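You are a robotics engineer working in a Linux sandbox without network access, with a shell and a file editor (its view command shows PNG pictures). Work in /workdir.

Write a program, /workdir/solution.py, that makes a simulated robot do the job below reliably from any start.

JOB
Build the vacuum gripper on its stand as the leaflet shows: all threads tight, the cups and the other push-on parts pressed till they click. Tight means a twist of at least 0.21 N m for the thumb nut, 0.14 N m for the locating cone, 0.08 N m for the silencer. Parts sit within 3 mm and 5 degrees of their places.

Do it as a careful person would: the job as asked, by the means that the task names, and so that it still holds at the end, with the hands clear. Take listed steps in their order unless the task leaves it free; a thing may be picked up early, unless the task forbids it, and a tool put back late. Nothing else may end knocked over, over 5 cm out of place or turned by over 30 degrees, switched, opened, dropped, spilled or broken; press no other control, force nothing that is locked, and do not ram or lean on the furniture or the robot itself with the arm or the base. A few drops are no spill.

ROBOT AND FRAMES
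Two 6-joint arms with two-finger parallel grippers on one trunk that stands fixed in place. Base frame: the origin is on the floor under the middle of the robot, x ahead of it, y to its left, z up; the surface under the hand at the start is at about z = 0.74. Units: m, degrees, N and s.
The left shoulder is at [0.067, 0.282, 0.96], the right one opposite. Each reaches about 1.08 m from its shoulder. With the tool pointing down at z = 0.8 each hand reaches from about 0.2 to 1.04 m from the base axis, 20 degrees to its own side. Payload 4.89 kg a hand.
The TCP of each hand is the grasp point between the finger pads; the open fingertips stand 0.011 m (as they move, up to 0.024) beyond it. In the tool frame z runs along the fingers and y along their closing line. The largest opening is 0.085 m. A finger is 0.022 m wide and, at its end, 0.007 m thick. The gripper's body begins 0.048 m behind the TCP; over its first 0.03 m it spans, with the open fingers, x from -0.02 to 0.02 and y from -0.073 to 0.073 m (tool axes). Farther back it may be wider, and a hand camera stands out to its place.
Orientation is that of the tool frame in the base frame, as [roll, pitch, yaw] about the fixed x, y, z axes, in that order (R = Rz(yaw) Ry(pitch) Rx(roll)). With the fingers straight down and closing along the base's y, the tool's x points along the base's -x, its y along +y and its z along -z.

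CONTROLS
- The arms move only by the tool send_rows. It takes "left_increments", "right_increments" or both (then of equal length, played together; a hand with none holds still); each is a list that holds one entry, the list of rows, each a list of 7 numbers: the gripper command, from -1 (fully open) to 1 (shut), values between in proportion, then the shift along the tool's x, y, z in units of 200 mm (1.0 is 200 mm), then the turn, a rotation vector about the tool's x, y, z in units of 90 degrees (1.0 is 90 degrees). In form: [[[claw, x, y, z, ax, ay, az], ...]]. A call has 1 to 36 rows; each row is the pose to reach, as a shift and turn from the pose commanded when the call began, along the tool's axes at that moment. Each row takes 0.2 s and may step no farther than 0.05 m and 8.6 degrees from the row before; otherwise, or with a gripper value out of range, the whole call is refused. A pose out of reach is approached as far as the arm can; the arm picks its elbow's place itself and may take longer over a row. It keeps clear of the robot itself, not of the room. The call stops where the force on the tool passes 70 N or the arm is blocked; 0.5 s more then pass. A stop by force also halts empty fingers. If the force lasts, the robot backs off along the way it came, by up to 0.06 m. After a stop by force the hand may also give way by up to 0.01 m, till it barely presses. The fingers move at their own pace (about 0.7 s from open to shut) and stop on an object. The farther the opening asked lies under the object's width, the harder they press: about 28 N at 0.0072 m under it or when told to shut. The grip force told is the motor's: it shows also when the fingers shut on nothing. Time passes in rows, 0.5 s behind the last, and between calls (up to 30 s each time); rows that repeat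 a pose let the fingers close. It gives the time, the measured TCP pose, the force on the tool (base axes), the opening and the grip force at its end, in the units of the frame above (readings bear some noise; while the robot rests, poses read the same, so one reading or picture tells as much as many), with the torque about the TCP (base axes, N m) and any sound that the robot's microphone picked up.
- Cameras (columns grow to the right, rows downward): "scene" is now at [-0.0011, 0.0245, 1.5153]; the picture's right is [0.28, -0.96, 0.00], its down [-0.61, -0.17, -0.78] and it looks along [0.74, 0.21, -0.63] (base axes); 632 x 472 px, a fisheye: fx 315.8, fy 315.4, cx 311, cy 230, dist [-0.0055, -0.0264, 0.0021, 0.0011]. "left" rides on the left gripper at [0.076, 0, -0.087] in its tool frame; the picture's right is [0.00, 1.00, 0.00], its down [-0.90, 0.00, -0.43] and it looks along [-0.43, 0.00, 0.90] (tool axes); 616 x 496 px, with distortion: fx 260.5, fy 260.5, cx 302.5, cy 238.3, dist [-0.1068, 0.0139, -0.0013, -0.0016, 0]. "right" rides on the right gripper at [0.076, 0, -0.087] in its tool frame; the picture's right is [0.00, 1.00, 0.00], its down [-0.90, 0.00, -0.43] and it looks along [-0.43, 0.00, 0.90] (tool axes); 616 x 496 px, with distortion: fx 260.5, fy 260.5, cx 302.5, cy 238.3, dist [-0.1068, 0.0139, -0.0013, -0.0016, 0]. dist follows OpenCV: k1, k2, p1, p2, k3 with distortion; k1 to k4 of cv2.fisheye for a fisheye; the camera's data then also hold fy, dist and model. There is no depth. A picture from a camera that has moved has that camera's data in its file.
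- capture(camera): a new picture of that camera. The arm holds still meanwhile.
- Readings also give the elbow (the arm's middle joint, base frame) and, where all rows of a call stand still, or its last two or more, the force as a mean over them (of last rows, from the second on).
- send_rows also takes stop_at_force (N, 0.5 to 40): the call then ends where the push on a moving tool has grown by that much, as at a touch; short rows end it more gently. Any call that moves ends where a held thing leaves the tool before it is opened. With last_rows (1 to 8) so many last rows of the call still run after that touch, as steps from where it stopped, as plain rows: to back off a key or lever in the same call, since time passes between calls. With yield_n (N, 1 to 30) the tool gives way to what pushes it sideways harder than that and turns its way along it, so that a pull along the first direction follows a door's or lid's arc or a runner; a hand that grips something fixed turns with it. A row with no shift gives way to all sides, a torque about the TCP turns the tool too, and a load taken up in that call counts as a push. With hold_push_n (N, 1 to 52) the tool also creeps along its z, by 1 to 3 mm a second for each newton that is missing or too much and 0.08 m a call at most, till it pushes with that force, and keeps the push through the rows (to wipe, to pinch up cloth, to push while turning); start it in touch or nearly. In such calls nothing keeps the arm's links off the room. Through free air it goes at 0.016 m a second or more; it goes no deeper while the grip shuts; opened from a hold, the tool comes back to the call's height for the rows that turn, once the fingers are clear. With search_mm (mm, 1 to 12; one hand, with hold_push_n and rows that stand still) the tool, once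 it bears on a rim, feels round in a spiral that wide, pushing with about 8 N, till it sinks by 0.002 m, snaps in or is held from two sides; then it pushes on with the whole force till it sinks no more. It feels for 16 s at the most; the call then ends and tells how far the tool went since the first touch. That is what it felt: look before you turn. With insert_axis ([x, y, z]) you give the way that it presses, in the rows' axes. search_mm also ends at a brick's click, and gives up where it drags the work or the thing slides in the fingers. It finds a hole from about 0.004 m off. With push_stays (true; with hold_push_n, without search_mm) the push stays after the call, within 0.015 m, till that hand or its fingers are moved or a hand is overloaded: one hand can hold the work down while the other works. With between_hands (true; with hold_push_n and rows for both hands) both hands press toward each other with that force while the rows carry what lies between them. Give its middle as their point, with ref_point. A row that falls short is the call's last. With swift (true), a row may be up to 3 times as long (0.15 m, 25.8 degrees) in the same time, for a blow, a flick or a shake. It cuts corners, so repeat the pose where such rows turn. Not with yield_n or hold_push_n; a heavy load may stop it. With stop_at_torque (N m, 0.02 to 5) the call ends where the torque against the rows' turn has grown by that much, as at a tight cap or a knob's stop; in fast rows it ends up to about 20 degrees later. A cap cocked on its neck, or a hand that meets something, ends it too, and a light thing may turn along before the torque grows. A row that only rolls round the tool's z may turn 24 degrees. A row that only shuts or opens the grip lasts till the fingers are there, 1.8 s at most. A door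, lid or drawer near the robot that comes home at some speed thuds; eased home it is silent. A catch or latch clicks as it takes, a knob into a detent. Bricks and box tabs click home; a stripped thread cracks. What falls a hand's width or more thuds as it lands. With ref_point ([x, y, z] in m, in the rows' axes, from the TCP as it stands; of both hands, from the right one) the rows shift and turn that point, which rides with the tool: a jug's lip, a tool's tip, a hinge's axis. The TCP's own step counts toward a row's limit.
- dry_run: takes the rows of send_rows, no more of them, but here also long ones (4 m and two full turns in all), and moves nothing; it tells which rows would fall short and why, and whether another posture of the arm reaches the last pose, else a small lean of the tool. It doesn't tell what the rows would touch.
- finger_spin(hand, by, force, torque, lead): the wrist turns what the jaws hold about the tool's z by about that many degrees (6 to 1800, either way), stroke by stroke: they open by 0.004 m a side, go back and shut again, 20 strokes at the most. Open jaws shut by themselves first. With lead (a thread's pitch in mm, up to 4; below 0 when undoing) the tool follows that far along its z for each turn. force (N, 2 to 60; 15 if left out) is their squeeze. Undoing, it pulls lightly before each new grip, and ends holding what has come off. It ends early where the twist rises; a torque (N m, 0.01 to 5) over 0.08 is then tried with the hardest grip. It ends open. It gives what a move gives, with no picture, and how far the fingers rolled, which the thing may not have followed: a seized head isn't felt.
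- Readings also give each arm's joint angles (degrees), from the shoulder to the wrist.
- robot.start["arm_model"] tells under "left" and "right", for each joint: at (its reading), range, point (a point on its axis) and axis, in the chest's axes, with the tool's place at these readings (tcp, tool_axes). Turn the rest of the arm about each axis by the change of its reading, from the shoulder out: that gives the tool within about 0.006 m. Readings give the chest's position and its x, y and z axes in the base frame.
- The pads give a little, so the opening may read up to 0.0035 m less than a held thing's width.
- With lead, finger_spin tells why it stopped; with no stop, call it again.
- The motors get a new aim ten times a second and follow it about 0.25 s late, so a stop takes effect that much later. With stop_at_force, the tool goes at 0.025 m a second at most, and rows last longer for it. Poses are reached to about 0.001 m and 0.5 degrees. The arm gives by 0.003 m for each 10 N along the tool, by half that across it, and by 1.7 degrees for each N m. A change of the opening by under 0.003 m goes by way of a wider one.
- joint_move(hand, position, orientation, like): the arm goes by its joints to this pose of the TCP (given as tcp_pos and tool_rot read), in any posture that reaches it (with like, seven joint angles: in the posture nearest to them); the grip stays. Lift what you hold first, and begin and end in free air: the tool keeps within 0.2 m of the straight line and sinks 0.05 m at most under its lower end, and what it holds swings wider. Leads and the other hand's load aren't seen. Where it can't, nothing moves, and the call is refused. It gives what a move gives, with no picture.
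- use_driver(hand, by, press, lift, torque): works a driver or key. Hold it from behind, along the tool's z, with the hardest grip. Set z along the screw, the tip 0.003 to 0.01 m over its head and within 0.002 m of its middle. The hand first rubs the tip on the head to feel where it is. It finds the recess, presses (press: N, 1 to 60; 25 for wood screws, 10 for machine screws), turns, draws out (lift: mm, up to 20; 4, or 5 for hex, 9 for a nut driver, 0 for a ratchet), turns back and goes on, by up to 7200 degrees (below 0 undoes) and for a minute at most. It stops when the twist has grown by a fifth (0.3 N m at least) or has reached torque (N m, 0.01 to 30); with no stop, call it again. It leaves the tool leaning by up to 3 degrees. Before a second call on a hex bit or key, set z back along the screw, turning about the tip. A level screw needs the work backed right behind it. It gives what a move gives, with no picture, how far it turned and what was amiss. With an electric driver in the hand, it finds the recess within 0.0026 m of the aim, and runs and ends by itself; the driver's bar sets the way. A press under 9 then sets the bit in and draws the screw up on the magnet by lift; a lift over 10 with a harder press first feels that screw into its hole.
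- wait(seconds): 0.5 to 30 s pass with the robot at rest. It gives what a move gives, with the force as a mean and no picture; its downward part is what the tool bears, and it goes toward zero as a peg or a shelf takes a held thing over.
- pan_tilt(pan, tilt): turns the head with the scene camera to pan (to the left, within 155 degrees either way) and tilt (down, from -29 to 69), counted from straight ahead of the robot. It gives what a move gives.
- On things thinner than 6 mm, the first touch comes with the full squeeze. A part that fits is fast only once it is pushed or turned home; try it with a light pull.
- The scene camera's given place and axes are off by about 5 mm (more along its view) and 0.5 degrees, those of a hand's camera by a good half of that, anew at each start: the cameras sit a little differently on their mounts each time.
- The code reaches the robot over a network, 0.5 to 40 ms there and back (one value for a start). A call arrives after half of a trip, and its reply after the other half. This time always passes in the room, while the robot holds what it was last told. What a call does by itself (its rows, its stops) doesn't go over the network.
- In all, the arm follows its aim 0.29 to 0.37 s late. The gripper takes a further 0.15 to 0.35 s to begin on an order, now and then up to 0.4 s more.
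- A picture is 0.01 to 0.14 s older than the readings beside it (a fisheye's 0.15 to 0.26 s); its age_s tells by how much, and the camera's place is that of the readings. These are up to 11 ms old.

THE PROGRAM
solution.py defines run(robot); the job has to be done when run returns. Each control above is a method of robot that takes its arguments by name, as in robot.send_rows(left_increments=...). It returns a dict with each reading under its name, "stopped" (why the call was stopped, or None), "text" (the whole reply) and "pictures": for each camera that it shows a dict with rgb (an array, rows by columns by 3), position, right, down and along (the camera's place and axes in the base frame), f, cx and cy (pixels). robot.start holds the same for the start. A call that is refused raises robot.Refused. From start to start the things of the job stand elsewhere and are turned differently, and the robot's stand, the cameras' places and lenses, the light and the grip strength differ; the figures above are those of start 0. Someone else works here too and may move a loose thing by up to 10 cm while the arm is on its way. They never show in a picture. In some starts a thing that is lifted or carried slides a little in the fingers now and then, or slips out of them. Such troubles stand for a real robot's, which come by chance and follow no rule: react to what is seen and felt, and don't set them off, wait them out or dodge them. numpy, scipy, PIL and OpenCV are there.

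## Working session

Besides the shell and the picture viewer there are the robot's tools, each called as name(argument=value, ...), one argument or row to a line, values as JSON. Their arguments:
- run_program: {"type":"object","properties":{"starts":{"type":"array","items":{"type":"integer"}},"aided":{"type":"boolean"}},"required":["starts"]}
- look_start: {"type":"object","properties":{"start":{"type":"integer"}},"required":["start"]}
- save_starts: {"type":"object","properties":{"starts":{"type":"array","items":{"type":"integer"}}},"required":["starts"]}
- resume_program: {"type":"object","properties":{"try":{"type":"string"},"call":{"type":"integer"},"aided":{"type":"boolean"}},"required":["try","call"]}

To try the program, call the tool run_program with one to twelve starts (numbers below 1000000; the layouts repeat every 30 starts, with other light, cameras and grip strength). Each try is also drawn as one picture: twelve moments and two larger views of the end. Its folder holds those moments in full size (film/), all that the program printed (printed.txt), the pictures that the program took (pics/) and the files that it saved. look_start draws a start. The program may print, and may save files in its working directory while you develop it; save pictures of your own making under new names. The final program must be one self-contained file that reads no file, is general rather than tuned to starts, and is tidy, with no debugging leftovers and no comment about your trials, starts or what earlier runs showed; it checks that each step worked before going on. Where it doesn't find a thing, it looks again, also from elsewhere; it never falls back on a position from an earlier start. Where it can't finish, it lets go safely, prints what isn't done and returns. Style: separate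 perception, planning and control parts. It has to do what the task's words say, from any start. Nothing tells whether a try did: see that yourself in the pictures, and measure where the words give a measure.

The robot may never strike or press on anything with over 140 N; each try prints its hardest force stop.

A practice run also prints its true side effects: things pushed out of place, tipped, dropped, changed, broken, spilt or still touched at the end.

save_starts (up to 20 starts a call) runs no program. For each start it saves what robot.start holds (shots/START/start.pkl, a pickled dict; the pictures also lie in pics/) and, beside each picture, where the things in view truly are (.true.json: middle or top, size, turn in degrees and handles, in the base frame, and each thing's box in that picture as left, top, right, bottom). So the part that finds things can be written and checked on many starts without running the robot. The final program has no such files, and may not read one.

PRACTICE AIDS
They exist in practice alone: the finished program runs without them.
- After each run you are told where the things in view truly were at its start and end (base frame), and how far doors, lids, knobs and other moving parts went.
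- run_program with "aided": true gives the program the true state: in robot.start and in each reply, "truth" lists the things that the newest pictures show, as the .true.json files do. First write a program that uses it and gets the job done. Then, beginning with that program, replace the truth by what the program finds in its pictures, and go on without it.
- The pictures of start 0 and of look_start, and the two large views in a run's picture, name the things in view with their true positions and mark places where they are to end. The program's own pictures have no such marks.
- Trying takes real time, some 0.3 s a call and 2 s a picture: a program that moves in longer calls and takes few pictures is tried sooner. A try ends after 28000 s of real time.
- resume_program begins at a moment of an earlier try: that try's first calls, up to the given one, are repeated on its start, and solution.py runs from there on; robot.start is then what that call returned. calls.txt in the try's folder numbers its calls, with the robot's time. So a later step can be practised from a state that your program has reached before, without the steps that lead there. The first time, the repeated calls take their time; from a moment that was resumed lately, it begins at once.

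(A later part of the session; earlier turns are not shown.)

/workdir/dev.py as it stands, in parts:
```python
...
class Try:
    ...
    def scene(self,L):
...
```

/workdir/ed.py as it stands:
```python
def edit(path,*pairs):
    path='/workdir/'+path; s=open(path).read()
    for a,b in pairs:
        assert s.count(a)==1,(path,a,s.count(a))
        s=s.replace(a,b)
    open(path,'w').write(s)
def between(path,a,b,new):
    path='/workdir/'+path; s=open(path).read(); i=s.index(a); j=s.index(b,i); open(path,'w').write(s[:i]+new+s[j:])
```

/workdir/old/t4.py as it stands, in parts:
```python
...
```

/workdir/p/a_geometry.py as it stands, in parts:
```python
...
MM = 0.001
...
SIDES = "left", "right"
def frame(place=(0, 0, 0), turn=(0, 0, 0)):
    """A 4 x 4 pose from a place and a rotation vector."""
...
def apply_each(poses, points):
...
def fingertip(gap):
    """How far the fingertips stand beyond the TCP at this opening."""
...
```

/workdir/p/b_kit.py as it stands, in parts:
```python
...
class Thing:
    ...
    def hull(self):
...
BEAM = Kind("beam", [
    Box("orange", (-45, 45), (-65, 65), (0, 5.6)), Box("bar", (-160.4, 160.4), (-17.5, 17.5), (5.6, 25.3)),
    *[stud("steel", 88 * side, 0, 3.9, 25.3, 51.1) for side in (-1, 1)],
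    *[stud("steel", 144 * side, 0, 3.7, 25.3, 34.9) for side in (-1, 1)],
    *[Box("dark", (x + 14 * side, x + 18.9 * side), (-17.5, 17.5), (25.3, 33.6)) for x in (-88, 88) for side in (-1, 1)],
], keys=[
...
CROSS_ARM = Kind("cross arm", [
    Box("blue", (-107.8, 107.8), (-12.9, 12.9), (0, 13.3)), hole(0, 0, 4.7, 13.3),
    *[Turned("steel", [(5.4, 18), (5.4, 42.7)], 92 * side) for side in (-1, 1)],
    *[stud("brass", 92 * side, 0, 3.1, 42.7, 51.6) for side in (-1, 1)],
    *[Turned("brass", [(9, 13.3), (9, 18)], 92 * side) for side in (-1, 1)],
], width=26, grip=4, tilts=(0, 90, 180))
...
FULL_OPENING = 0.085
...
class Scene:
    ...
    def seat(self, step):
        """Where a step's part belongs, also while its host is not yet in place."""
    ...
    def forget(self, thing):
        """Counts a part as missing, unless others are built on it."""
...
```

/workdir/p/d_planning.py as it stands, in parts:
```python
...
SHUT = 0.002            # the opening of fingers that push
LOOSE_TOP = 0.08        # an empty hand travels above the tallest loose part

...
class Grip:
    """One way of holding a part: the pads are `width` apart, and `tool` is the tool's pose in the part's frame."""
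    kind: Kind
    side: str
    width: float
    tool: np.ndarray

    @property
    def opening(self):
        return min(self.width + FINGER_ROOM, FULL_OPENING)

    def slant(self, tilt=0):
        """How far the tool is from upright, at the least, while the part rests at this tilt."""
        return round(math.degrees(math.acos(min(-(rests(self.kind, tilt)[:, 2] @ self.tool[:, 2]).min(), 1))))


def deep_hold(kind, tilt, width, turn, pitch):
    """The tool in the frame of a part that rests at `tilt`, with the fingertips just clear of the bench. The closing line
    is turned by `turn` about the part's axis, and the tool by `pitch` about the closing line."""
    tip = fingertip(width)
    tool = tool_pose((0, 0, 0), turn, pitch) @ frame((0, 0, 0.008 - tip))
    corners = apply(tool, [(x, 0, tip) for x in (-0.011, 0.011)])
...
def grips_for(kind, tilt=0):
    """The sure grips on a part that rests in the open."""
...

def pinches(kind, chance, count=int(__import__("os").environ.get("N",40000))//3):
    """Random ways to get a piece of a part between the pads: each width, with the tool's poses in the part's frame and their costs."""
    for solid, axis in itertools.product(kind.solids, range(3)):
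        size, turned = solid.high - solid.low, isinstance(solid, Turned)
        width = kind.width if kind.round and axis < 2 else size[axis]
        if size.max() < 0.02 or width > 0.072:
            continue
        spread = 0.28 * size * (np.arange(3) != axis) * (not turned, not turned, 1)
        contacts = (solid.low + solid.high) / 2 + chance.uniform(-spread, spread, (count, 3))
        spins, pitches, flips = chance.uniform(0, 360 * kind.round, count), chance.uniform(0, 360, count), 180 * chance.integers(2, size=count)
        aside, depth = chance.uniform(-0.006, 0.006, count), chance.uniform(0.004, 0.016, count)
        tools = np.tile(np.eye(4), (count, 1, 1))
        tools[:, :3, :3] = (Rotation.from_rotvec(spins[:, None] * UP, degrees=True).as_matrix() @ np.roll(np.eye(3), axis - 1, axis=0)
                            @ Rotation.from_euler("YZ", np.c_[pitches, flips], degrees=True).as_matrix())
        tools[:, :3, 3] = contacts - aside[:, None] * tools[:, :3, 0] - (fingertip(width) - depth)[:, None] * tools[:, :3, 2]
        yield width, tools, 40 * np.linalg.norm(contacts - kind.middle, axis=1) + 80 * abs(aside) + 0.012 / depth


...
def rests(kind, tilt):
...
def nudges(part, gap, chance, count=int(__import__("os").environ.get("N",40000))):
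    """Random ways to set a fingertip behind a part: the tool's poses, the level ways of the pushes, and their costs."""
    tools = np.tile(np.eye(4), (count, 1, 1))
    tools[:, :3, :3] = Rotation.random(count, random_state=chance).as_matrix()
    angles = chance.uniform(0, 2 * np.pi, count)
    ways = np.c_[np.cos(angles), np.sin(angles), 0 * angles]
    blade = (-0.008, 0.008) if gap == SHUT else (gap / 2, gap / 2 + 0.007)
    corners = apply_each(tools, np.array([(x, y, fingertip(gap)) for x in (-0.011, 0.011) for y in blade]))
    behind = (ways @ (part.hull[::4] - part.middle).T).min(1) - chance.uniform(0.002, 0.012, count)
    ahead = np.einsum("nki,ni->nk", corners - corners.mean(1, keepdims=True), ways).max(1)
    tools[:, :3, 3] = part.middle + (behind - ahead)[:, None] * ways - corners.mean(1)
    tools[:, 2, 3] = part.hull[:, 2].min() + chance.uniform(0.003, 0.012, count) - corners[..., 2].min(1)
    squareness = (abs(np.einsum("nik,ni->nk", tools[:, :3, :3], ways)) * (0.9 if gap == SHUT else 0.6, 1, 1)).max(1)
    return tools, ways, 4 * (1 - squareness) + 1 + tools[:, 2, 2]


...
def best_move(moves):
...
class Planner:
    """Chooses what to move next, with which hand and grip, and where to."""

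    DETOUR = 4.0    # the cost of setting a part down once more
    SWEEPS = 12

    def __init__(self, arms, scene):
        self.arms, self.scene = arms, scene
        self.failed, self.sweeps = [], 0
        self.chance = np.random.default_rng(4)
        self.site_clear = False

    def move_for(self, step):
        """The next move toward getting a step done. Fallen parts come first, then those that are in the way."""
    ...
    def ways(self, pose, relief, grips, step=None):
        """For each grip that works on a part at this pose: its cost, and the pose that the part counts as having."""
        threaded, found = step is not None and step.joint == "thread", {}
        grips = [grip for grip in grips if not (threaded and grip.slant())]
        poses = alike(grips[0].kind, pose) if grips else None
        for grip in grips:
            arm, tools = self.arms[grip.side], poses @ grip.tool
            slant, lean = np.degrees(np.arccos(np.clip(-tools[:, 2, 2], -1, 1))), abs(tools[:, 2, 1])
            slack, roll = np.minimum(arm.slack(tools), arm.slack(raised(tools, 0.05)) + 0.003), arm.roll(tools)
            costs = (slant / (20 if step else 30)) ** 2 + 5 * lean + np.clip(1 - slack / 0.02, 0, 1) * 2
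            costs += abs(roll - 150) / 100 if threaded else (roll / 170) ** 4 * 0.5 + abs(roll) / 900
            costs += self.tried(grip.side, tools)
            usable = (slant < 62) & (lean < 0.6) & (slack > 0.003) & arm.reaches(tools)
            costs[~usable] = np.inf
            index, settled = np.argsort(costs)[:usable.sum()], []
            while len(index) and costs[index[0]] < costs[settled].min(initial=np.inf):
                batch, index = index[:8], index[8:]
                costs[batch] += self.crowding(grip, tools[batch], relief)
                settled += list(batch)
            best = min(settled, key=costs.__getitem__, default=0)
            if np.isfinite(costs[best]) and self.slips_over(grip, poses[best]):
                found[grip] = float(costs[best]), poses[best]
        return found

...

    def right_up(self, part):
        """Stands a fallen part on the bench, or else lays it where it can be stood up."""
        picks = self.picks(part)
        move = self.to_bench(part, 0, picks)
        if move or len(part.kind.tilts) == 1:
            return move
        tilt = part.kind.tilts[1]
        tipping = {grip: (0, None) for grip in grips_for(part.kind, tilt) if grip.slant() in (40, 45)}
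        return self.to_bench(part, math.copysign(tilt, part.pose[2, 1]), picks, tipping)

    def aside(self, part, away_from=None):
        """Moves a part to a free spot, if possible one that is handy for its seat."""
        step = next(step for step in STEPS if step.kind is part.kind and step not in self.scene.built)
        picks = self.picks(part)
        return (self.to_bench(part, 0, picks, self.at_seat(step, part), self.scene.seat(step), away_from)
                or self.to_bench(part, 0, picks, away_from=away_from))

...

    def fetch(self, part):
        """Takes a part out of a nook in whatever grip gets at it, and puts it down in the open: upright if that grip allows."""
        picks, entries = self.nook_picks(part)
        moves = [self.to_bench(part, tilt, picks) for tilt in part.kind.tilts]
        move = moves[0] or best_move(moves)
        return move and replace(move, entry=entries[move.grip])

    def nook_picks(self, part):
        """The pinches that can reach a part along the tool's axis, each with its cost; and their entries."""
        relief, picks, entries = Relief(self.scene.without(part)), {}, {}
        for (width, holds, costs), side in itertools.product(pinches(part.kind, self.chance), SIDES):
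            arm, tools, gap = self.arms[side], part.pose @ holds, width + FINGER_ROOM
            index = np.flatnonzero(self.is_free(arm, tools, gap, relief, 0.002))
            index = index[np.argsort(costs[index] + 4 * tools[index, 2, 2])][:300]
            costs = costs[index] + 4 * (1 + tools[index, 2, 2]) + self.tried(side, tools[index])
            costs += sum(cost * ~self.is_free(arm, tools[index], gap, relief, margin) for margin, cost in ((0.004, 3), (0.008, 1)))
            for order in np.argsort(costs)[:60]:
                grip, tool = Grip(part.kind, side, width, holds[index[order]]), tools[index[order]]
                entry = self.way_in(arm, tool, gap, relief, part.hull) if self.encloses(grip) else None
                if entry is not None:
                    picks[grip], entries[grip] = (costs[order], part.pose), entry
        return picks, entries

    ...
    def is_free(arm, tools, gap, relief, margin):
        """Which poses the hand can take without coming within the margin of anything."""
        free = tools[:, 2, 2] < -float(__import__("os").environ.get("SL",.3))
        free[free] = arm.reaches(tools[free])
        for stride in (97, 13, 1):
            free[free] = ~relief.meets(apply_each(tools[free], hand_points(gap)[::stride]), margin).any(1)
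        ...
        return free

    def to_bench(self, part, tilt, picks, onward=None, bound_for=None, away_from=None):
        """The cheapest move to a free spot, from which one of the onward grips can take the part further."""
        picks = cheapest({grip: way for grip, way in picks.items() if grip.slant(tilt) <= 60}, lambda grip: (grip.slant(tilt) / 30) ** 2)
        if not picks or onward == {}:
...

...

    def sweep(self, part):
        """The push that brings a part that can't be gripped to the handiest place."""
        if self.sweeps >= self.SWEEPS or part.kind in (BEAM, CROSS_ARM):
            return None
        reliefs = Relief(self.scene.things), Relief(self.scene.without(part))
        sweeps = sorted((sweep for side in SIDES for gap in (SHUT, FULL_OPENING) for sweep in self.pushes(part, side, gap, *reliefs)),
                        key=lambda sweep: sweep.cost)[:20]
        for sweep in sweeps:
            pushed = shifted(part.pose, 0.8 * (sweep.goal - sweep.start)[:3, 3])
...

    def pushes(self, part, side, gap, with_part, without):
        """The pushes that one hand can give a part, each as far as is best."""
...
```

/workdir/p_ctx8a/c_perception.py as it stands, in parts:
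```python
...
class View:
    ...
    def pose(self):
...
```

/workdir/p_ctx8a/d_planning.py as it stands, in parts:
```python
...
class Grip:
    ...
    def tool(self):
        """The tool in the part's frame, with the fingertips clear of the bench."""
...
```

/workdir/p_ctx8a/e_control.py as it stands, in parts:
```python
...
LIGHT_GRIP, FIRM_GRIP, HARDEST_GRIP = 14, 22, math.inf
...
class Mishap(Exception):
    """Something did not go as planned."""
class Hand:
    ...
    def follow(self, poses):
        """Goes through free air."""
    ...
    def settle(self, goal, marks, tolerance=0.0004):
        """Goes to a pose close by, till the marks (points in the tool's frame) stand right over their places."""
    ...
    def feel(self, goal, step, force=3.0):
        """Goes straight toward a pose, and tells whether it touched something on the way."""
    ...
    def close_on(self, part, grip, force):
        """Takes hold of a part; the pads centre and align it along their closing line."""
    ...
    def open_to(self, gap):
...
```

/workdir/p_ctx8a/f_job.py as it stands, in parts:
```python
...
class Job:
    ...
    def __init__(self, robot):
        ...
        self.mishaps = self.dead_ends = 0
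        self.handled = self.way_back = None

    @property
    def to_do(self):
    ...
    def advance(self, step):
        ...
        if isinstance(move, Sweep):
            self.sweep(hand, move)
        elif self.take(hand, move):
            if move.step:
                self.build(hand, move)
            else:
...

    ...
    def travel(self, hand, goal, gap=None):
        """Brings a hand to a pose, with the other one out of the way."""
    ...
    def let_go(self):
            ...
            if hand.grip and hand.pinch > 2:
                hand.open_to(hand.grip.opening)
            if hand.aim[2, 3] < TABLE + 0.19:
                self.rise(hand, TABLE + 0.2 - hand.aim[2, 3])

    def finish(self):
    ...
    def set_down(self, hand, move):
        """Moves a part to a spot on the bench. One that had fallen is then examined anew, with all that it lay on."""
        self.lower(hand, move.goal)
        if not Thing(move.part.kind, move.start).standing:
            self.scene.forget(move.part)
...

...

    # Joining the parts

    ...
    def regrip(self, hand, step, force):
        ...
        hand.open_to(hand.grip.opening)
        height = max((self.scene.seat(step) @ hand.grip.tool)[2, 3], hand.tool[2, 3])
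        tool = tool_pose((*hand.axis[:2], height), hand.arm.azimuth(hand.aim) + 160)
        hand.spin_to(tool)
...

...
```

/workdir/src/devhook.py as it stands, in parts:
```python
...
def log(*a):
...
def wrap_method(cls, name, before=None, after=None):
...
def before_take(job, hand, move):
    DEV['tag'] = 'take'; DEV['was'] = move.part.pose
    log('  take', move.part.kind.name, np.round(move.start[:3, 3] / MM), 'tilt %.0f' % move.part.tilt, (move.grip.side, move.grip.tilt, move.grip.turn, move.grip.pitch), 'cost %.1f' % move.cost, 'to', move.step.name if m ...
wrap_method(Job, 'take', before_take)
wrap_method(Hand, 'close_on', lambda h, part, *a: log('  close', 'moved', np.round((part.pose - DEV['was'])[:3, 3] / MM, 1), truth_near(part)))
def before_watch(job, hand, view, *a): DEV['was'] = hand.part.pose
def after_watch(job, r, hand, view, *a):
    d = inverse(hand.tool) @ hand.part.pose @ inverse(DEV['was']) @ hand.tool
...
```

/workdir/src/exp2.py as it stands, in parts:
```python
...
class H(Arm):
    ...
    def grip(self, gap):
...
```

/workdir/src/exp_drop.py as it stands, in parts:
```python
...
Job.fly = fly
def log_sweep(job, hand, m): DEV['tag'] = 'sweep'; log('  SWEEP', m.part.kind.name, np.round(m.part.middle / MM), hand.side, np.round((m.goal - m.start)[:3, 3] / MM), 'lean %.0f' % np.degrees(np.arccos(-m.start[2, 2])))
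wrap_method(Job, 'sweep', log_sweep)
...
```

```bash
cd /workdir && cat > /tmp/e3.py <<'E'
from ed import *
P='p/d_planning.py'
edit(P,
('free = tools[:, 2, 2] < -float(__import__("os").environ.get("SL",.3))','free = tools[:, 2, 2] < -math.cos(math.radians(FLATTEST))'),
('count=int(__import__("os").environ.get("N",40000))//3','count=40000'),
('count=int(__import__("os").environ.get("N",40000))','count=40000'),
('LOOSE_TOP = 0.08 ','FLATTEST = 80           # how far from upright the tool may be to reach into a nook\nLOOSE_TOP = 0.08 '),
('''    """One way of holding a part: the pads are `width` apart, and `tool` is the tool's pose in the part's frame."""
    kind: Kind
    side: str
    width: float
    tool: np.ndarray
''','''    """One way of holding a part: the pads are `width` apart, and `tool` is the tool's pose in the part's frame.
    It may be used with the tool up to `flattest` from upright."""
    kind: Kind
    side: str
    width: float
    tool: np.ndarray
    flattest: float = 60
'''),
('+ 80 * abs(aside) + 0.012 / depth','+ 80 * abs(aside) + 0.012 / depth + 2 * (1 + tools[:, 2, 2])'),
('usable = (slant < 62) &','usable = (slant < grip.flattest + 2) &'),
('if grip.slant(tilt) <= 60}','if grip.slant(tilt) <= grip.flattest}'),
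('Grip(part.kind, side, width, holds[index[order]])','Grip(part.kind, side, width, holds[index[order]], FLATTEST)'),
('''    SWEEPS = 12
''','''    RESCUES = 14    # how often the hands may reach into nooks
'''),
('self.failed, self.sweeps = [], 0','self.failed, self.rescues = [], 0'),
('if self.sweeps >= self.SWEEPS or part.kind in (BEAM, CROSS_ARM):','if self.rescues >= self.RESCUES or part.kind in (BEAM, CROSS_ARM):'),
('''        sweeps = sorted((sweep for side in SIDES for gap in (SHUT, FULL_OPENING) for sweep in self.pushes(part, side, gap, *reliefs)),
                        key=lambda sweep: sweep.cost)[:20]
''','''        sweeps = [sweep for side in SIDES for gap in (SHUT, FULL_OPENING) * 3 for sweep in self.pushes(part, side, gap, *reliefs)]
        sweeps = sorted(sweeps, key=lambda sweep: sweep.cost)[:20]
'''),
('''    behind = (ways @ (part.hull[::4] - part.middle).T).min(1) - chance.uniform(0.002, 0.012, count)
''','''    behind = (compass @ (part.hull - part.middle).T).min(1)[bearings] - chance.uniform(0.002, 0.012, count)
'''),
('''    angles = chance.uniform(0, 2 * np.pi, count)
    ways = np.c_[np.cos(angles), np.sin(angles), 0 * angles]
''','''    compass = np.array([(math.cos(angle), math.sin(angle), 0) for angle in np.radians(range(0, 360, 5))])
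    bearings = chance.integers(len(compass), size=count)
    ways = compass[bearings]
'''),
)
between(P,'    def right_up(self','    def aside(','''    def right_up(self, part, picks=None):
        """Stands a fallen part on the bench, or else lays it where it can be stood up."""
        picks = self.picks(part) if picks is None else picks
        move = self.to_bench(part, 0, picks)
        if move or len(part.kind.tilts) == 1:
            return move
        tilt = part.kind.tilts[1]
        tipping = {grip: (0, None) for grip in grips_for(part.kind, tilt) if grip.slant() in (40, 45)}
        return self.to_bench(part, math.copysign(tilt, part.pose[2, 1]), picks, tipping or None)

''')
between(P,'    def fetch(self','    def nook_picks(','''    def fetch(self, part):
        """Takes a part out of a nook in whatever grip gets at it, and puts it down in the open: upright if that grip allows."""
        if self.rescues >= self.RESCUES:
            return None
        picks, entries = self.nook_picks(part)
        move = self.right_up(part, picks) or best_move(self.to_bench(part, tilt, picks) for tilt in part.kind.tilts[1:])
        return move and replace(move, entry=entries[move.grip])

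''')
J='p/f_job.py'
edit(J,
('''            self.sweep(hand, move)
        elif''','''            self.sweep(hand, move)
        elif move.entry is not None:
            self.fetch(hand, move)
        elif'''),
('''        self.handled = self.way_back = None
''','''        self.handled = self.way_back = None
        self.ways_out = {}
'''),
('''                hand.open_to(hand.grip.opening)
            if hand.aim[2, 3]''','''                hand.open_to(hand.grip.opening)
            if hand in self.ways_out:
                hand.follow(self.ways_out.pop(hand))
            if hand.aim[2, 3]'''),
('''        height = max((self.scene.seat(step) @ hand.grip.tool)[2, 3], hand.tool[2, 3])
''','''        height = (self.scene.seat(step) @ hand.grip.tool)[2, 3]
'''),
('''        if not Thing(move.part.kind, move.start).standing:''','''        if move.entry is not None or not Thing(move.part.kind, move.start).standing:'''),
)
between(J,'    def sweep(self','    # Joining the parts','''    def reach_in(self, hand, entry, tool, gap):
        """Feels its way into a nook, along the tool's axis."""
        self.planner.failed.append((hand.side, tool))
        self.planner.rescues += 1
        self.travel(hand, entry, gap)
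        hand.settle(entry, [(0, 0, 0)], 0.0012)
        self.ways_out[hand], self.way_back = [entry], None
        if hand.feel(tool, 0.004, 4) and np.linalg.norm((hand.tool - tool)[:3, 3]) > 0.004:
            raise Mishap("the fingers met something on their way into a nook")

    def fetch(self, hand, move):
        """Draws a part out of a nook, and puts it down in the open."""
        move.part.pose = move.start
        self.reach_in(hand, move.entry, move.start @ move.grip.tool, move.grip.opening)
        hand.close_on(move.part, move.grip, HARDEST_GRIP)
        if hand.feel(move.entry, 0.004, 10):
            raise Mishap(f"the {move.part.kind.name} is caught")
        self.ways_out, self.way_back = {}, move.goal
        self.set_down(hand, move)

    def sweep(self, hand, move):
        """Pushes a part out of a place where it can't be gripped. It is then looked for anew."""
        self.reach_in(hand, move.entry, move.start, move.gap)
        self.ways_out[hand] = [move.start, move.entry]
        hand.feel(move.goal, 0.004, 6)
        self.scene.forget(move.part)
        self.unsure = True

''')
edit('src/devhook.py',("(move.grip.side, move.grip.tilt, move.grip.turn, move.grip.pitch)","(move.grip.side, move.grip.slant(), round(move.grip.width / MM))"),
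("wrap_method(Job, 'take', before_take)\n","wrap_method(Job, 'take', before_take)\nwrap_method(Job, 'fetch', lambda job, hand, m: (before_take(job, hand, m), log('  FETCH', 'z', np.round((m.start @ m.grip.tool)[:3, 2], 2), 'y', np.round((m.start @ m.grip.tool)[:3, 1], 2))))\nwrap_method(Job, 'sweep', lambda job, hand, m: log('  SWEEP', m.part.kind.name, np.round(m.part.middle / MM), hand.side, m.gap, np.round((m.goal - m.start)[:3, 3] / MM), 'z', np.round(m.start[:3, 2], 2)))\n"))
s=open('/workdir/src/exp_drop.py').read()
s='\n'.join(l for l in s.split('\n') if 'log_sweep' not in l); open('/workdir/src/exp_drop.py','w').write(s)
E
python /tmp/e3.py; (timeout 570 python t11.py 1 60 > o1.txt 2>&1 & (python t10.py 86,92,94,96; python t11.py real) > o2.txt 2>&1; wait); cat o2.txt; wc -l o1.txt; grep -c STUCK o1.txt;  grep STUCK o1.txt | cut -c1-170
```

```text
2058
86 cross arm [-24. -29.  68.] tilt 147 std 0 pinches 113 27.4s 26.0s ('right', 'w13', 'cost 21.4', 'pick 6.5', 'z', array([ 0.79,  0.51, -0.35]), 'y', array([-0.01, -0.55, -0.83]), 'back 32', 'to', 90)
92 cross arm [56. 97. 83.] tilt 91 std 0 pinches 166 19.3s 18.9s ('right', 'w11', 'cost 18.7', 'pick 3.6', 'z', array([-0.  ,  0.48, -0.88]), 'y', array([-1.,  0.,  0.]), 'back 32', 'to', 0)
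94 cross arm [-17. 190.  13.] tilt 90 std 0 pinches 167 13.1s 13.3s ('left', 'w11', 'cost 15.3', 'pick 4.3', 'z', array([ 0.03, -0.44, -0.9 ]), 'y', array([ 1.  ,  0.06, -0.  ]), 'back 32', 'to', 0)
96 cross arm [ -4. -71. 105.] tilt 0 std 0 pinches 168 22.1s 26.5s None
84 thumb nut [ -19. -139.   10.] tilt 180 ['STUCK']
85 spring [80. 16. 12.] tilt 0 ['STUCK']
85 spring [176.  61.  12.] tilt 0 ['sweepl2(33,33) 2s z[ 0.34 -0.8  -0.49]', 'std']
87 silencer [-32.   1.  61.] tilt 90 ['sweepl2(0,102) 12s z[ 0.5   0.17 -0.85]', 'sweepl85(-13,-19) 6s z[ 0.66 -0.49 -0.57]', 'sweepl2(23,4) 3s z[ 0.34 -0.83 -0.45]', 'STUCK']
88 silencer [81. 56. 20.] tilt 180 ['sweepl85(8,-22) 1s z[ 0.08 -0.85 -0.53]', 'sweepl2(-4,-23) 2s z[-0.06 -0.93 -0.37]', 'STUCK']
90 filter [ 46. -61.  62.] tilt 8 ['sweepl2(-24,0) 5s z[ 0.04 -0.54 -0.84]', 'STUCK']
91 ejector [200.  55.  15.] tilt 90 ['sweepl2(-12,-20) 5s z[ 0.54 -0.18 -0.82]', 'sweepl2(19,22) 3s z[ 0.47 -0.08 -0.88]', 'sweepl2(-10,-21) 3s z[ 0.57 -0.41 -0.72]', 'sweepl2(10,21) 4s z[ 0.56 -0.03 -0.82]', 'sweepl85(-2,-23) 3s z[ 0.54 -0.24 -0.8 ]', 'STUCK']
93 plug [ 24. 105.  22.] tilt 180 ['STUCK']
56 o1.txt
21
79 left cone [ 23. 115.] 90 ['sweepl85(23,6)', 'sweepl2(19,-13)', 'sweepl2(-24,0)', 'sweepl85(-23,6)', 'sweepl2(24,0)', 'STUCK'] 30s
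82 ejector [-37. 115.] 0 ['STUCK'] 5s
80 ejector [123. -28.] 90 ['sweepr2(6,-35)', 'sweepr2(2,-23)', 'sweepr2(-24,0)', 'sweepr85(21,10)', 'sweepr2(-12,-20)', 'STUCK'] 20s
78 cup 2 on the left cross arm [ 22. 111.] 90 ['sweepl2(-24,0)', 'sweepl85(23,-6)', 'sweepl2(-23,4)', 'sweepr85(23,2)', 'sweepl85(0,-24)', 'STUCK'] 16s
76 cup 1 on the left cross arm [111.  52.] 90 ['sweepl2(-22,-8)', 'sweepl2(-23,-6)', 'STUCK'] 12s
76 plug [121.   5.] 90 ['sweepl85(-12,33)', 'sweepl2(-12,20)', 'sweepl2(-24,0)', 'sweepl85(4,-23)', 'sweepl85(2,-23)', 'STUCK'] 16s
83 spring 1 on the right cross arm [-92. -74.] 90 ['STUCK'] 6s
76 right thumb nut [ -10. -130.] 0 ['STUCK'] 3s
78 spring 1 on the left cross arm [-30.  89.] 0 ['STUCK'] 2s
80 plug [ 80. -37.] 90 ['STUCK'] 1s
81 filter [102. -28.] 180 ['STUCK'] 2s
78 spring 2 on the left cross arm [94. 32.] 90 ['sweepr2(-16,16)', 'sweepl2(-2,-23)', 'STUCK'] 6s
81 spring 2 on the right cross arm [  69. -118.] 90 ['STUCK'] 2s
77 spring 1 on the right cross arm [-60. -78.] 0 ['STUCK'] 3s
80 silencer [  3. -98.] 180 ['STUCK'] 2s
77 left thumb nut [ 16. 101.] 90 ['STUCK'] 2s
80 sensor [-105.  -85.] 0 ['STUCK'] 16s
80 spring 2 on the left cross arm [47. 97.] 90 ['STUCK'] 2s
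82 silencer [150.  23.] 90 ['sweepr2(-21,36)', 'sweepr2(-14,39)', 'sweepr2(-15,18)', 'sweepl2(-54,25)', 'sweepl85(16,94)', 'STUCK'] 19s
80 silencer [16. 81.] 180 ['STUCK'] 1s
83 sensor [-105.   55.] 90 ['sweepl2(23,2)', 'sweepl2(-15,-18)', 'sweepl85(0,30)', 'sweepl2(22,-8)', 'sweepr2(-16,-16)', 'STUCK'] 43s
```

```bash
cd /workdir && sed -n 200,480p p/c_perception.py
```

```text
def climb(views, kind, best, among=None):
    """Improves the poses by ever smaller random steps, and gives the best with its evidence."""
    chance, aloft = np.random.default_rng(2), among is not None
    for spread in (0.3, 0.2, 0.15, 0.1, 0.06, 0.04, 0.02, 0.01):
        shifts, turns = chance.normal(size=(2, len(best) * 40, 3)) * spread * chance.random((2, len(best) * 40, 1))
        shifts[::40] = turns[::40] = 0
        poses = turned_about(np.repeat(best, 40, axis=0), kind.middle, np.degrees(turns) * (aloft, aloft, 1))
        poses[:, :3, 3] += shifts * kind.radius * (1, 1, aloft)
        merits = evidence(views, kind, poses, among)
        winners = merits.reshape(-1, 40).argmax(1) + 40 * np.arange(len(best))
        winners = winners[np.argsort(-merits[winners])][:max(2, len(best) - 3)]
        best = poses[winners]
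    return best[0], float(merits[winners[0]])


def edge_offsets(image, pixels, normals, span):
    """How far along its normal the likeliest edge lies from each pixel, and how strong it is."""
    offsets = np.arange(-span - 1, span + 1.01, 0.5)
    lines = pixels[:, None] + offsets[:, None] * normals[:, None]
    profile = sum(cv2.remap(image, (lines + aside * normals[:, None, ::-1] * (1, -1)).astype(np.float32), None, cv2.INTER_CUBIC)
                  .astype(np.float32) for aside in (-0.8, 0, 0.8)) / 3
    slope = np.linalg.norm(profile[:, 2:] - profile[:, :-2], axis=2)
    before, here, after, offsets = slope[:, :-2], slope[:, 1:-1], slope[:, 2:], offsets[2:-2]
    merit = np.where((here >= before) & (here > after), here, 0) * np.exp(-0.5 * (offsets / (0.6 * span)) ** 2)
    peak = np.arange(len(pixels)), merit.argmax(1)
    between = 0.25 * (before - after)[peak] / np.minimum((before - 2 * here + after)[peak], -1e-6)
    return offsets[peak[1]] + between, here[peak] * (merit[peak] > 0)


def sightings(view, thing, scene, span, solids=None, focus=None):
    """The thing's visible edge points, their normals in the picture, the offsets of the edges found, and weights."""
    eye = view.pose[:3, 3]
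    rows = np.vstack([solid.edges(apply(inverse(thing.pose), eye)) for solid in solids or thing.kind.solids])
    points = apply(thing.pose, rows[:, :3])
    keep = view.cell(view.project(points), span + 3)[1] & (np.linalg.norm(points - eye, axis=1) < 0.4)
    if focus is not None:
        keep &= np.linalg.norm(points - focus, axis=1) < 0.09
    rows, points = rows[keep], points[keep]
    rays, keep = points - eye, np.ones(len(points), bool)
    squared = np.einsum("nk,nk->n", rays, rays)
    for other in [view.hand, *scene]:
        toward = other.middle - eye
        near = np.linalg.norm(np.clip(rays @ toward / squared, 0, 1)[:, None] * rays - toward, axis=1) < other.kind.radius + 0.002
        if near.any():
            keep[near] &= other.depth(eye, rays[near], 0.001 if other is view.hand else -0.0003) > 1
    rows, points = rows[keep], points[keep]
    if not len(points):
        return points, np.zeros((0, 2)), np.zeros(0), np.zeros(0)
    pixels, tangents = view.project(points), rows[:, 3:6] @ thing.pose[:3, :3].T
    normals = (view.project(points + 1e-4 * tangents / np.linalg.norm(tangents, axis=1)[:, None]) - pixels)[:, ::-1] * (1, -1)
    normals /= np.linalg.norm(normals, axis=1)[:, None] + 1e-12
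    offsets, strength = edge_offsets(view.image, pixels, normals, span)
    return points, normals, offsets, rows[:, 6] * np.minimum(strength / 25, 1) * (strength > 6)


@dataclass
class Body:
    """Things that move as one. `slack` is how far (mm) and by how many degrees it may be off,
    along and about the axes of `pivot`."""
    things: list
    slack: tuple
    pivot: np.ndarray = None
    focus: np.ndarray = None
    moved: np.ndarray = field(default_factory=lambda: np.zeros(6))
    support: float = 0.0


def refine(views, bodies, scene, spans=(6, 3, 2), cameras=()):
    """Moves the bodies, and tunes the given cameras, till the outlines lie on the pictures' edges."""
    camera_slack = (3, 3, 3, 0.5, 0.5, 0.5)
    slack = np.concatenate([*(body.slack for body in bodies), *(camera_slack for _ in cameras)]) + 1e-4
    moved = np.zeros(len(slack))
    for span in spans:
        blocks, pivots = [], [frame(body.things[0].middle) if body.pivot is None else body.pivot for body in bodies]
        for (index, body), view in itertools.product(enumerate(bodies), views):
            for thing in filter(view.may_show, body.things):
                points, normals, offsets, weights = sightings(view, thing, scene, span, focus=body.focus)
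                if len(points) < 4:
                    continue
                pixels = view.project(points)
                per_mm = np.stack([((view.project(points + 0.1 * MM * axis) - pixels) * normals).sum(1) * 10 for axis in np.eye(3)], 1)
                columns, slopes = list(range(6 * index, 6 * index + 6)), [twist_slopes(points, per_mm, pivots[index])]
                if view.camera in cameras:
                    first = 6 * (len(bodies) + cameras.index(view.camera))
                    columns += range(first, first + 6)
                    slopes.append(-twist_slopes(points, per_mm, view.pose))
                blocks.append((index, np.array(columns), np.hstack(slopes), offsets, weights))
        step, fitting = np.zeros(len(slack)), np.zeros((len(bodies), 2))
        for tolerance in (span, span / 2, span / 3, span / 4, span / 4, span / 4):
            matrix, vector, fitting = np.diag(slack ** -2.0), -moved / slack ** 2, 0 * fitting
            for index, columns, slopes, offsets, weights in blocks:
                misses = offsets - slopes @ step[columns]
                weighted = slopes.T * weights / (1 + (misses / tolerance) ** 2) ** 1.5
                matrix[np.ix_(columns, columns)] += weighted @ slopes
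                vector[columns] += weighted @ offsets
                fitting[index] += ((weights > 0) & (abs(misses) < 1)).sum(), len(weights)
            step = np.linalg.solve(matrix, vector)
        moved += step
        for index, (body, pivot) in enumerate(zip(bodies, pivots)):
            twist = step[6 * index:6 * index + 6]
            motion = pivot @ frame(twist[:3] * MM, twist[3:]) @ inverse(pivot)
            body.moved, body.support = moved[6 * index:6 * index + 6], fitting[index, 0] / (fitting[index, 1] + 10)
            for thing in body.things:
                thing.pose = motion @ thing.pose
        for camera, change in zip(cameras, step[6 * len(bodies):].reshape(-1, 6)):
            camera.mount = camera.mount @ frame(change[:3] * MM, change[3:])


def twist_slopes(points, per_mm, pivot):
    """Pixels per mm and per degree of a motion along and about the pivot's axes."""
    levers = np.cross((points - pivot[:3, 3]) / MM, per_mm) * math.radians(1)
    return np.hstack([per_mm @ pivot[:3, :3], levers @ pivot[:3, :3]])


def match(views, thing, scene, solids=None):
    """How well a thing's outline, or that of some of its solids, lies on the pictures' edges."""
    fitting = count = 0
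    for view in filter(lambda view: view.may_show(thing), views):
        _, _, offsets, weights = sightings(view, thing, scene, 3, solids)
        fitting, count = fitting + (weights * np.exp(-(offsets / 0.8) ** 2)).sum(), count + len(weights)
    return fitting / (count + 10)


def explain(views, scene, things):
    for view in views:
        view.explain(scene.bench, things)


def settle_ends(views, thing, scene):
    """Turns a thing end for end if its pins, studs and holes match better so."""
    other = Thing(thing.kind, thing.pose @ frame(turn=(0, 0, 180)))
    thing.pose = max(thing, other, key=lambda one: match(views, one, [one, *scene.without(thing)], thing.kind.keys)).pose


def find_fixtures(views, scene):
    """Finds the bench, the leaflet and the stand; tells whether all are there."""
    scene.bench = find_bench(views)
    explain(views, scene, [])
    pose, clearness = find(views, LEAFLET, LEAFLET.tilts, headings=(-120, -60))
    if clearness < 0.05:
        return False
    leaflet = Thing(LEAFLET, pose)
    refine(views, [Body([leaflet], (30, 30, 0, 0, 0, 5))], [leaflet], (16, 10, 6, 3))
    scene.fixtures = [leaflet, Thing(PROP, frame(leaflet.pose[:3, 3], (0, 0, heading(leaflet.pose[:, 0]))))]
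    explain(views, scene, scene.fixtures)
    pose, clearness = find(views, STAND)
    scene.stand = Thing(STAND, pose) if clearness > 0.25 else None
    return scene.stand is not None


def orient_stand(views, scene):
    """The stand is nearly square: its pins tell along which side the beam goes."""
    stands = [Thing(STAND, scene.stand.pose @ frame(turn=(0, 0, turn))) for turn in (0, 90)]
    for stand in stands:
        refine(views, [Body([stand], (5, 5, 0, 0, 0, 3))], [stand, *scene.without(scene.stand)], (6, 4, 3))
    scene.stand = max(stands, key=lambda stand: match(views, stand, [stand], STAND.keys))


def track_assembly(views, scene, step=None):
    """Follows the beam, which has play on its pins, and then the part that carries a step's seat."""
    if STEPS[0] in scene.built:
        refine(views, [Body(scene.carried_by(STEPS[0]), (0.7, 0.7, 0, 0, 0, 1), scene.seat(STEPS[0]))], scene.things, (8, 5, 3))
    if step and step.host:
        slack = (0.4, 0.4, 0, 0, 0, 1.5 if step.host.kind is CROSS_ARM else 0.3)
        body = Body(scene.carried_by(step.host), slack, scene.seat(step.host), scene.seat(step)[:3, 3])
        refine(views, [body], scene.things, (6 if step.host.kind is CROSS_ARM else 3, 3, 2))


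def track_loose(views, scene, part):
    """Finds a part exactly, near where it was; tells whether it is there."""
    rest = scene.without(part)
    explain(views, scene, rest)
    pose, clearness = climb(views, part.kind, part.pose[None])
    options = [Thing(part.kind, pose), Thing(part.kind, part.pose)]
    for option in options:
        refine(views, [Body([option], (1.5, 1.5, 0, 0, 0, 2))], [option, *rest], (3, 2) if part.kind is SPRING else (5, 3, 2))
    part.pose = max(options, key=lambda option: fit(views, option, rest)).pose
    return clearness > 0.25 or match(views, part, scene.things) > (0.55 if part.standing else 0.35)


def track_shift(views, others, part, shifts, slack, pivot):
    """Finds a part that may be off by one of the shifts."""
    options = [Thing(part.kind, shifted(part.pose, shift)) for shift in shifts]
    merits = [match(views, option, [option, *others]) - 0.7 * np.linalg.norm(shift) for option, shift in zip(options, shifts)]
    part.pose = options[np.argmax(merits)].pose
    refine(views, [Body([part], slack, pivot)], [part, *others], (3, 2))


def on_pin(views, others, step, seat):
    """A step's part as it is seen on its pin, at whatever height."""
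    part = Thing(step.kind, seat)
    track_shift(views, others, part, np.arange(-0.002, step.entry + 0.002, 0.001)[:, None] * UP, (0.5, 0.5, 1, 2, 2, 2), seat)
    return part


def is_seated(views, scene, step):
    track_assembly(views, scene)
    home, others = scene.built[step].pose, scene.without(scene.built[step])
    seen = on_pin(views, others, step, home)
    off = np.linalg.norm((seen.pose - home)[:3, 3])
    return match(views, seen, [seen, *others]) > 0.2 and seen.tilt < 4 and off < (0.005 if step.kind is SPRING else 0.003)


def fit(views, thing, others):
    """How well a thing's colours and its outline agree with the pictures."""
    return evidence(views, thing.kind, thing.pose[None])[0] + match(views, thing, [thing, *others])


def find_parts(views, scene, cameras):
    """Finds the parts that stand on the bench, the large ones first, and tunes the cameras on them."""
    for kinds in ((BEAM, CROSS_ARM, EJECTOR), (CONE, SENSOR, FILTER, PLUG, NUT, CUP, SILENCER, SPRING)):
        explain(views, scene, scene.things)
        for kind in [kind for kind in kinds for _ in range(scene.lacking().count(kind))]:
            pose, clearness = find(views, kind)
            if clearness > 0.4 and scene.inland(pose[:3, 3]) > -0.01:
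                scene.loose.append(Thing(kind, pose))
                for view in views:
                    view.add(scene.loose[-1])
        slack, spans = ((5, 5, 0, 0, 0, 3), (10, 7, 4, 3)) if BEAM in kinds else ((1, 1, 0, 0, 0, 1), (4, 3, 2))
        refine(views, [Body([thing], slack) for thing in [scene.stand, *scene.loose]], scene.things, spans, cameras)
    for thing in [scene.stand, *scene.loose]:
        if thing.kind.keys:
            settle_ends(views, thing, scene)


def check_parts(views, scene):
    """Forgets the parts that are not where they were, and those that had fallen."""
    track_assembly(views, scene)
    if all(step.joint in ("rest", "loose") for step in scene.built):
        for step in [step for step in STEPS if step in scene.built]:
            if step.host not in (None, *scene.built) or match(views, scene.built[step], scene.things) < 0.25:
                del scene.built[step]
    explain(views, scene, scene.without(*scene.loose))
    scene.loose = [part for part in scene.loose if part.standing and evidence(views, part.kind, part.pose[None])[0] > 0.35]


def suspects(views, scene, kind):
    """Where a missing part may be, the likeliest place first: on the bench, on top of other things, or on its seat."""
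    explain(views, scene, scene.things)
    seats = [scene.seat(step) for step in scene.free_seats(kind)[:1]]
    for _ in range(4):
        on_top, clearness = find(views, kind, kind.tilts, Relief(scene.things))
        options = [find(views, kind, kind.tilts), (on_top, clearness - 0.1), *((seat, 0.3) for seat in seats)]
        pose, clearness = max(options, key=lambda option: option[1])
        if clearness < 0.12:
            return
        yield Thing(kind, pose)
        seats = [seat for seat in seats if seat is not pose]
        for view in views:
            view.add(Thing(kind, pose))


def ways_to_rest(views, scene, kind):
    """The likeliest poses of a missing part, each with its odds: on its pin, on the bench on each of its sides, or on other things."""
    for step in scene.free_seats(kind)[:1]:
        yield on_pin(views, scene.things, step, scene.seat(step)), 0.2
    for tilts, among in itertools.product([(tilt,) for tilt in kind.tilts], (None, Relief(scene.things))):
        pose, clearness = find(views, kind, tilts, among)
        if clearness < 0.05:
            continue
        aloft, turned = among is not None, turned_about(pose[None], kind.middle, 180 * UP)[0]
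        for pose in [pose, pose @ kind.end_for_end] if kind.round and aloft else [pose, turned] if not kind.round or tilts[0] % 180 else [pose]:
            part = Thing(kind, climb(views, kind, pose[None], among)[0])
            refine(views, [Body([part], (3, 3, 3 * aloft, 6 * aloft, 6 * aloft, 6))], [part, *scene.things], (7, 5, 3, 2))
            yield part, -0.12 * aloft


def identify(views, scene):
    """Tells from close views which of the missing parts is there, if any, and how it rests."""
    track_assembly(views, scene)
    explain(views, scene, scene.things)
    options = [option for kind in dict.fromkeys(scene.lacking()) for option in ways_to_rest(views, scene, kind)]
    merits = [fit(views, part, scene.things) + odds for part, odds in options]
    if max(merits, default=0) < 0.5:
        return None
    part = options[np.argmax(merits)][0]
    if part.kind.keys:
        settle_ends(views, part, scene)
    return part
```

```bash
cd /workdir
cat > /tmp/e4.py <<'E'
from ed import *
P='p/d_planning.py'
edit(P,
('''@ self.tool[:, 2]).min(), 1))))
''','''@ self.tool[:, 2]).min(), 1))))

    def can_put_down(self, tilt):
        """Whether the part can be brought to rest at this tilt without the fingertips meeting the bench."""
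        tools = rests(self.kind, tilt) @ self.tool
        tips = np.array([(x, y * self.width / 2, fingertip(self.width)) for x in (-0.011, 0.011) for y in (-1, 1)])
        return ((-tools[:, 2, 2] > math.cos(math.radians(self.flattest + 2))) & (apply_each(tools, tips)[..., 2].min(1) > 0)).any()
'''),
('if grip.slant(tilt) <= grip.flattest}','if grip.can_put_down(tilt)}'),
)
E
python /tmp/e4.py; cat t4.py; cat t5.py
```

```text
from dev import *
fall=len(sys.argv)>2
for name in sys.argv[1].split(','):
    S,st=pickle.load(open(f'v/scene{name}.pkl','rb')); sc=scene_from(S); arms={s:Arm(st,s) for s in SIDES}; pl=Planner(arms,sc); nav={s:Navigator(arms[s],sc) for s in SIDES}
    t0=time.process_time(); tr=0; out=[]; rng=np.random.default_rng(int(name)); risk=0; rows=0; fell=set(); ways=[]
    for step in STEPS:
        for k in range(14):
            if fall and step not in fell and step.kind not in (BEAM,CROSS_ARM):
                fell.add(step); part=next(p for p in sc.loose if p.kind is step.kind)
                for _ in range(200):
                    tilt=rng.choice(step.kind.tilts[1:]); place=np.array([rng.uniform(.66,1.0),sc.stand.pose[1,3]+rng.uniform(-.4,.3),TABLE])
                    t=Thing(part.kind,frame(place,(0,0,rng.uniform(0,360)))@part.kind.resting(tilt))
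                    if Relief(sc.without(part)).overlap(t.footprint,0.004)<0: break
                part.pose=t.pose; out.append(f'\n  [{part.kind.name} {tilt} at {place[0]:.2f},{place[1]-sc.stand.pose[1,3]:.2f}]')
            t1=time.process_time(); m=pl.move_for(step); dt=time.process_time()-t1
            if m is None:
                out.append('STUCK:'+step.name)
                bad=[p for p in sc.loose if p.kind is step.kind]; p=min(bad,key=lambda p:p.standing); sc.loose.remove(p); p.pose=sc.seat(step); sc.built[step]=p; break
            if isinstance(m,Sweep):
                t=m.part; way=(m.goal-m.start)[:3,3]; way/=np.linalg.norm(way); tip=apply(m.goal,(0,0,fingertip(SHUT))); d=max((tip@way+.008-(t.hull@way).min()),0)
                t.pose=shifted(t.pose,way*d); pl.failed.append((m.side,m.start)); out.append('sweep(%.0fs)'%dt); continue
            g=m.grip; out.append(f'{m.part.kind.name[:4]}:{g.side[0]}{g.pitch}'+('' if m.step else f'>{Thing(g.kind,m.goal).tilt:.0f}')+(f'({dt:.0f}s)' if dt>3 else ''))
            t1=time.process_time(); hold=inverse(g.tool); goal=arms[g.side].drawn_in(raised(m.goal,(m.step.entry+.02) if m.step else .025)@g.tool,.001)
            r=np.array(nav[g.side].route(m.start@g.tool,goal,g.width,m.part,hold)); tr+=time.process_time()-t1
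            risk+=nav[g.side].risk(r,apply(hold,g.kind.hull),Relief(sc.without(m.part))); rows+=len(r); ways.append(r@hold)
            assert abs(arms[g.side].roll(r)).max()<175 and arms[g.side].slack(r).min()>-0.001,(abs(arms[g.side].roll(r)).max(),arms[g.side].slack(r).min())
            m.part.pose=m.goal
            if len(ways)==1: first=Relief(sc.things).heights
            if m.step: m.part.pose=raised(m.goal,(sc.seat(step)-m.goal)[2,3]); sc.loose.remove(m.part); sc.built[step]=m.part; break
        else: out.append('LOOP'); break
    print(name,len(ways),'moves, cpu %.0f routes %.0f risk %.1f rows %d'%(time.process_time()-t0,tr,risk,rows),' '.join(out))
    im=cv2.cvtColor(np.clip((np.maximum(first,Relief(sc.things).heights)-TABLE)*1500+40*(first>TABLE+.001),0,255).astype(np.uint8),cv2.COLOR_GRAY2BGR)
    for w in ways:
        for a,b in zip(w,w[1:]):
            h=(a[2,3]-TABLE)/.15; P=[tuple(((p[:2,3]-Relief.CORNER)/Relief.CELL).astype(int)[::-1].tolist()) for p in (a,b)]; cv2.line(im,*P,(0,int(255*(1-h)),int(min(255,400*h))),1)
    cv2.imwrite(f'v/route{name}.png',cv2.resize(im[130:480,100:850][::-1,::-1],None,fx=1.3,fy=1.3))
from dev import *
name=sys.argv[1]; N=int(sys.argv[2]); upto=int(sys.argv[3])
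S,st=pickle.load(open(f'v/scene{name}.pkl','rb')); sc=scene_from(S); arms={s:Arm(st,s) for s in SIDES}; sc.loose=[]
for step in STEPS[:upto]: sc.built[step]=Thing(step.kind,sc.seat(step))
R=Relief(sc.things); rng=np.random.default_rng(0)
im=cv2.cvtColor(np.clip((R.heights-TABLE)*1500,0,255).astype(np.uint8),cv2.COLOR_GRAY2BGR); im=cv2.resize(im,None,fx=2,fy=2); n={}; tt=[]
px=lambda p:tuple(((p[:2]-Relief.CORNER)/Relief.CELL*2).astype(int)[::-1].tolist())
for k in range(N):
    kind=[SPRING,CUP,CONE,NUT,SILENCER][k%5]; place=np.array([rng.uniform(.72,1.03),sc.stand.pose[1,3]+rng.uniform(-.2,.2),TABLE])
    t=Thing(kind,frame(place,(0,0,rng.uniform(0,360)))@kind.resting(kind.tilts[1]))
    if Relief(sc.fixtures+[sc.stand]).overlap(t.footprint,0.002)>0: continue
    P=[px(p) for p in apply(t.pose,[(0,0,0),(0,0,kind.high[2])])]; sc.loose=[t]; pl=Planner(arms,sc); c='x'
    for i in range(4):
        if pl.ways(t.pose,R,grips_on(t)): c=i; break
        t0=time.process_time(); m=pl.sweep(t); tt.append(time.process_time()-t0)
        if not m: c='none%d'%min(i,1); break
        way=(m.goal-m.start)[:3,3]; L=np.linalg.norm(way); way/=L; tip=apply(m.goal,(0,0,fingertip(SHUT))); d=max((tip@way+.008-(t.hull@way).min()),0)
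        a=px(t.middle); t.pose=shifted(t.pose,way*d); cv2.line(im,a,px(t.middle),(255,150,0),1); pl.failed.append((m.side,m.start))
    n[c]=n.get(c,0)+1; cv2.line(im,*P,{0:(0,200,0),1:(0,220,255),2:(0,140,255),3:(0,140,255),'none0':(0,0,255)}.get(c,(255,0,255)),3)
y=int((sc.stand.pose[1,3]+.95)*1000); cv2.imwrite(f'v/route{name}.png',im[370:850,y-340:y+340][::-1,::-1]); print(n,np.mean(tt),np.max(tt),len(hand_points(SHUT)))
```

```bash
cd /workdir && sed -i 's/{g.pitch}/{g.slant()}/' t4.py && sed -i 's/pl.failed.append((m.side,m.start)); out.append/pl.failed.append((m.side,m.start)); pl.rescues+=1; out.append/' t4.py && (timeout 570 python t4.py 32,33,35,37,40,43,46,49,52,57 > o1.txt 2>&1 & (timeout 570 python t10.py 86,96; timeout 400 python t4.py 32,40 f) > o2.txt 2>&1; wait); cut -c1-400 o1.txt; cut -c1-300 o2.txt
```

```text
32 14 moves, cpu 20 routes 3 risk 3.5 rows 90 cup:r0>0 beam:l0>0 beam:l0>0 beam:l0>0 beam:l0>0 beam:l0>0 beam:l0>0 beam:l0>0 beam:l0>0 beam:l0>0 beam:l0>0 beam:l0>0 beam:l0>0 beam:l0>0 LOOP
33 14 moves, cpu 22 routes 3 risk 4.1 rows 97 sile:r0>0 spri:r0>0 beam:l0>0 beam:l0>0 beam:l0>0 beam:l0>0 beam:l0>0 beam:l0>0 beam:l0>0 beam:l0>0 beam:l0>0 beam:l0>0 beam:l0>0 beam:l0>0 LOOP
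35 14 moves, cpu 17 routes 3 risk 3.9 rows 93 cup:r0>0 beam:l0>0 beam:l0>0 beam:l0>0 beam:l0>0 beam:l0>0 beam:l0>0 beam:l0>0 beam:l0>0 beam:l0>0 beam:l0>0 beam:l0>0 beam:l0>0 beam:l0>0 LOOP
37 14 moves, cpu 21 routes 3 risk 4.5 rows 100 ejec:l5>0 spri:r0>0 spri:r0>0 beam:l0>0 beam:l0>0 beam:l0>0 beam:l0>0 beam:l0>0 beam:l0>0 beam:l0>0 beam:l0>0 beam:l0>0 beam:l0>0 beam:l0>0 LOOP
40 14 moves, cpu 22 routes 3 risk 3.9 rows 95 beam:l0>0 beam:r0>0 beam:r0>0 beam:r0>0 beam:r0>0 beam:r0>0 beam:r0>0 beam:r0>0 beam:r0>0 beam:r0>0 beam:r0>0 beam:r0>0 beam:r0>0 beam:r0>0 LOOP
43 14 moves, cpu 23 routes 3 risk 8.6 rows 158 ejec:l30>0 cone:r0>0 thum:l5>0 spri:l5>0 spri:r0>0 beam:l0>0 beam:l0>0 beam:l0>0 beam:l0>0 beam:l0>0 beam:l0>0 beam:l0>0 beam:l0>0 beam:l0>0 LOOP
46 14 moves, cpu 22 routes 3 risk 7.6 rows 140 cone:r0>0 thum:l25>0 spri:l0>0 beam:l0>0 beam:l0>0 beam:l0>0 beam:l0>0 beam:l0>0 beam:l0>0 beam:l0>0 beam:l0>0 beam:l0>0 beam:l0>0 beam:l0>0 LOOP
49 14 moves, cpu 19 routes 3 risk 5.3 rows 120 filt:r0>0 thum:r20>0 spri:l5>0 beam:l0>0 beam:l0>0 beam:l0>0 beam:l0>0 beam:l0>0 beam:l0>0 beam:l0>0 beam:l0>0 beam:l0>0 beam:l0>0 beam:l0>0 LOOP
52 14 moves, cpu 19 routes 3 risk 5.5 rows 130 filt:r20>0 thum:r0>0 spri:l20>0 beam:l0>0 beam:r0>0 beam:r0>0 beam:r0>0 beam:r0>0 beam:r0>0 beam:r0>0 beam:r0>0 beam:r0>0 beam:r0>0 beam:r0>0 LOOP
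57 14 moves, cpu 19 routes 3 risk 4.8 rows 107 sile:l5>0 spri:r5>0 beam:l0>0 beam:l0>0 beam:l0>0 beam:l0>0 beam:l0>0 beam:l0>0 beam:l0>0 beam:l0>0 beam:l0>0 beam:l0>0 beam:l0>0 beam:l0>0 LOOP
2058
86 cross arm [-24. -29.  68.] tilt 147 std 0 pinches 113 34.7s 32.6s ('right', 'w13', 'cost 21.4', 'pick 6.5', 'z', array([ 0.79,  0.51, -0.35]), 'y', array([-0.01, -0.55, -0.83]), 'back 32', 'to', 90)
96 cross arm [ -4. -71. 105.] tilt 0 std 0 pinches 168 30.0s 24.2s ('left', 'w26', 'cost 7.0', 'pick 2.5', 'z', array([ 0.05,  0.  , -1.  ]), 'y', array([ 0.03, -1.  ,  0.  ]), 'back 32', 'to', 0)
32 14 moves, cpu 18 routes 2 risk 3.5 rows 90 cup:r0>0 beam:l0>0 beam:l0>0 beam:l0>0 beam:l0>0 beam:l0>0 beam:l0>0 beam:l0>0 beam:l0>0 beam:l0>0 beam:l0>0 beam:l0>0 beam:l0>0 beam:l0>0 LOOP
40 14 moves, cpu 19 routes 3 risk 3.9 rows 95 beam:l0>0 beam:r0>0 beam:r0>0 beam:r0>0 beam:r0>0 beam:r0>0 beam:r0>0 beam:r0>0 beam:r0>0 beam:r0>0 beam:r0>0 beam:r0>0 beam:r0>0 beam:r0>0 LOOP
```

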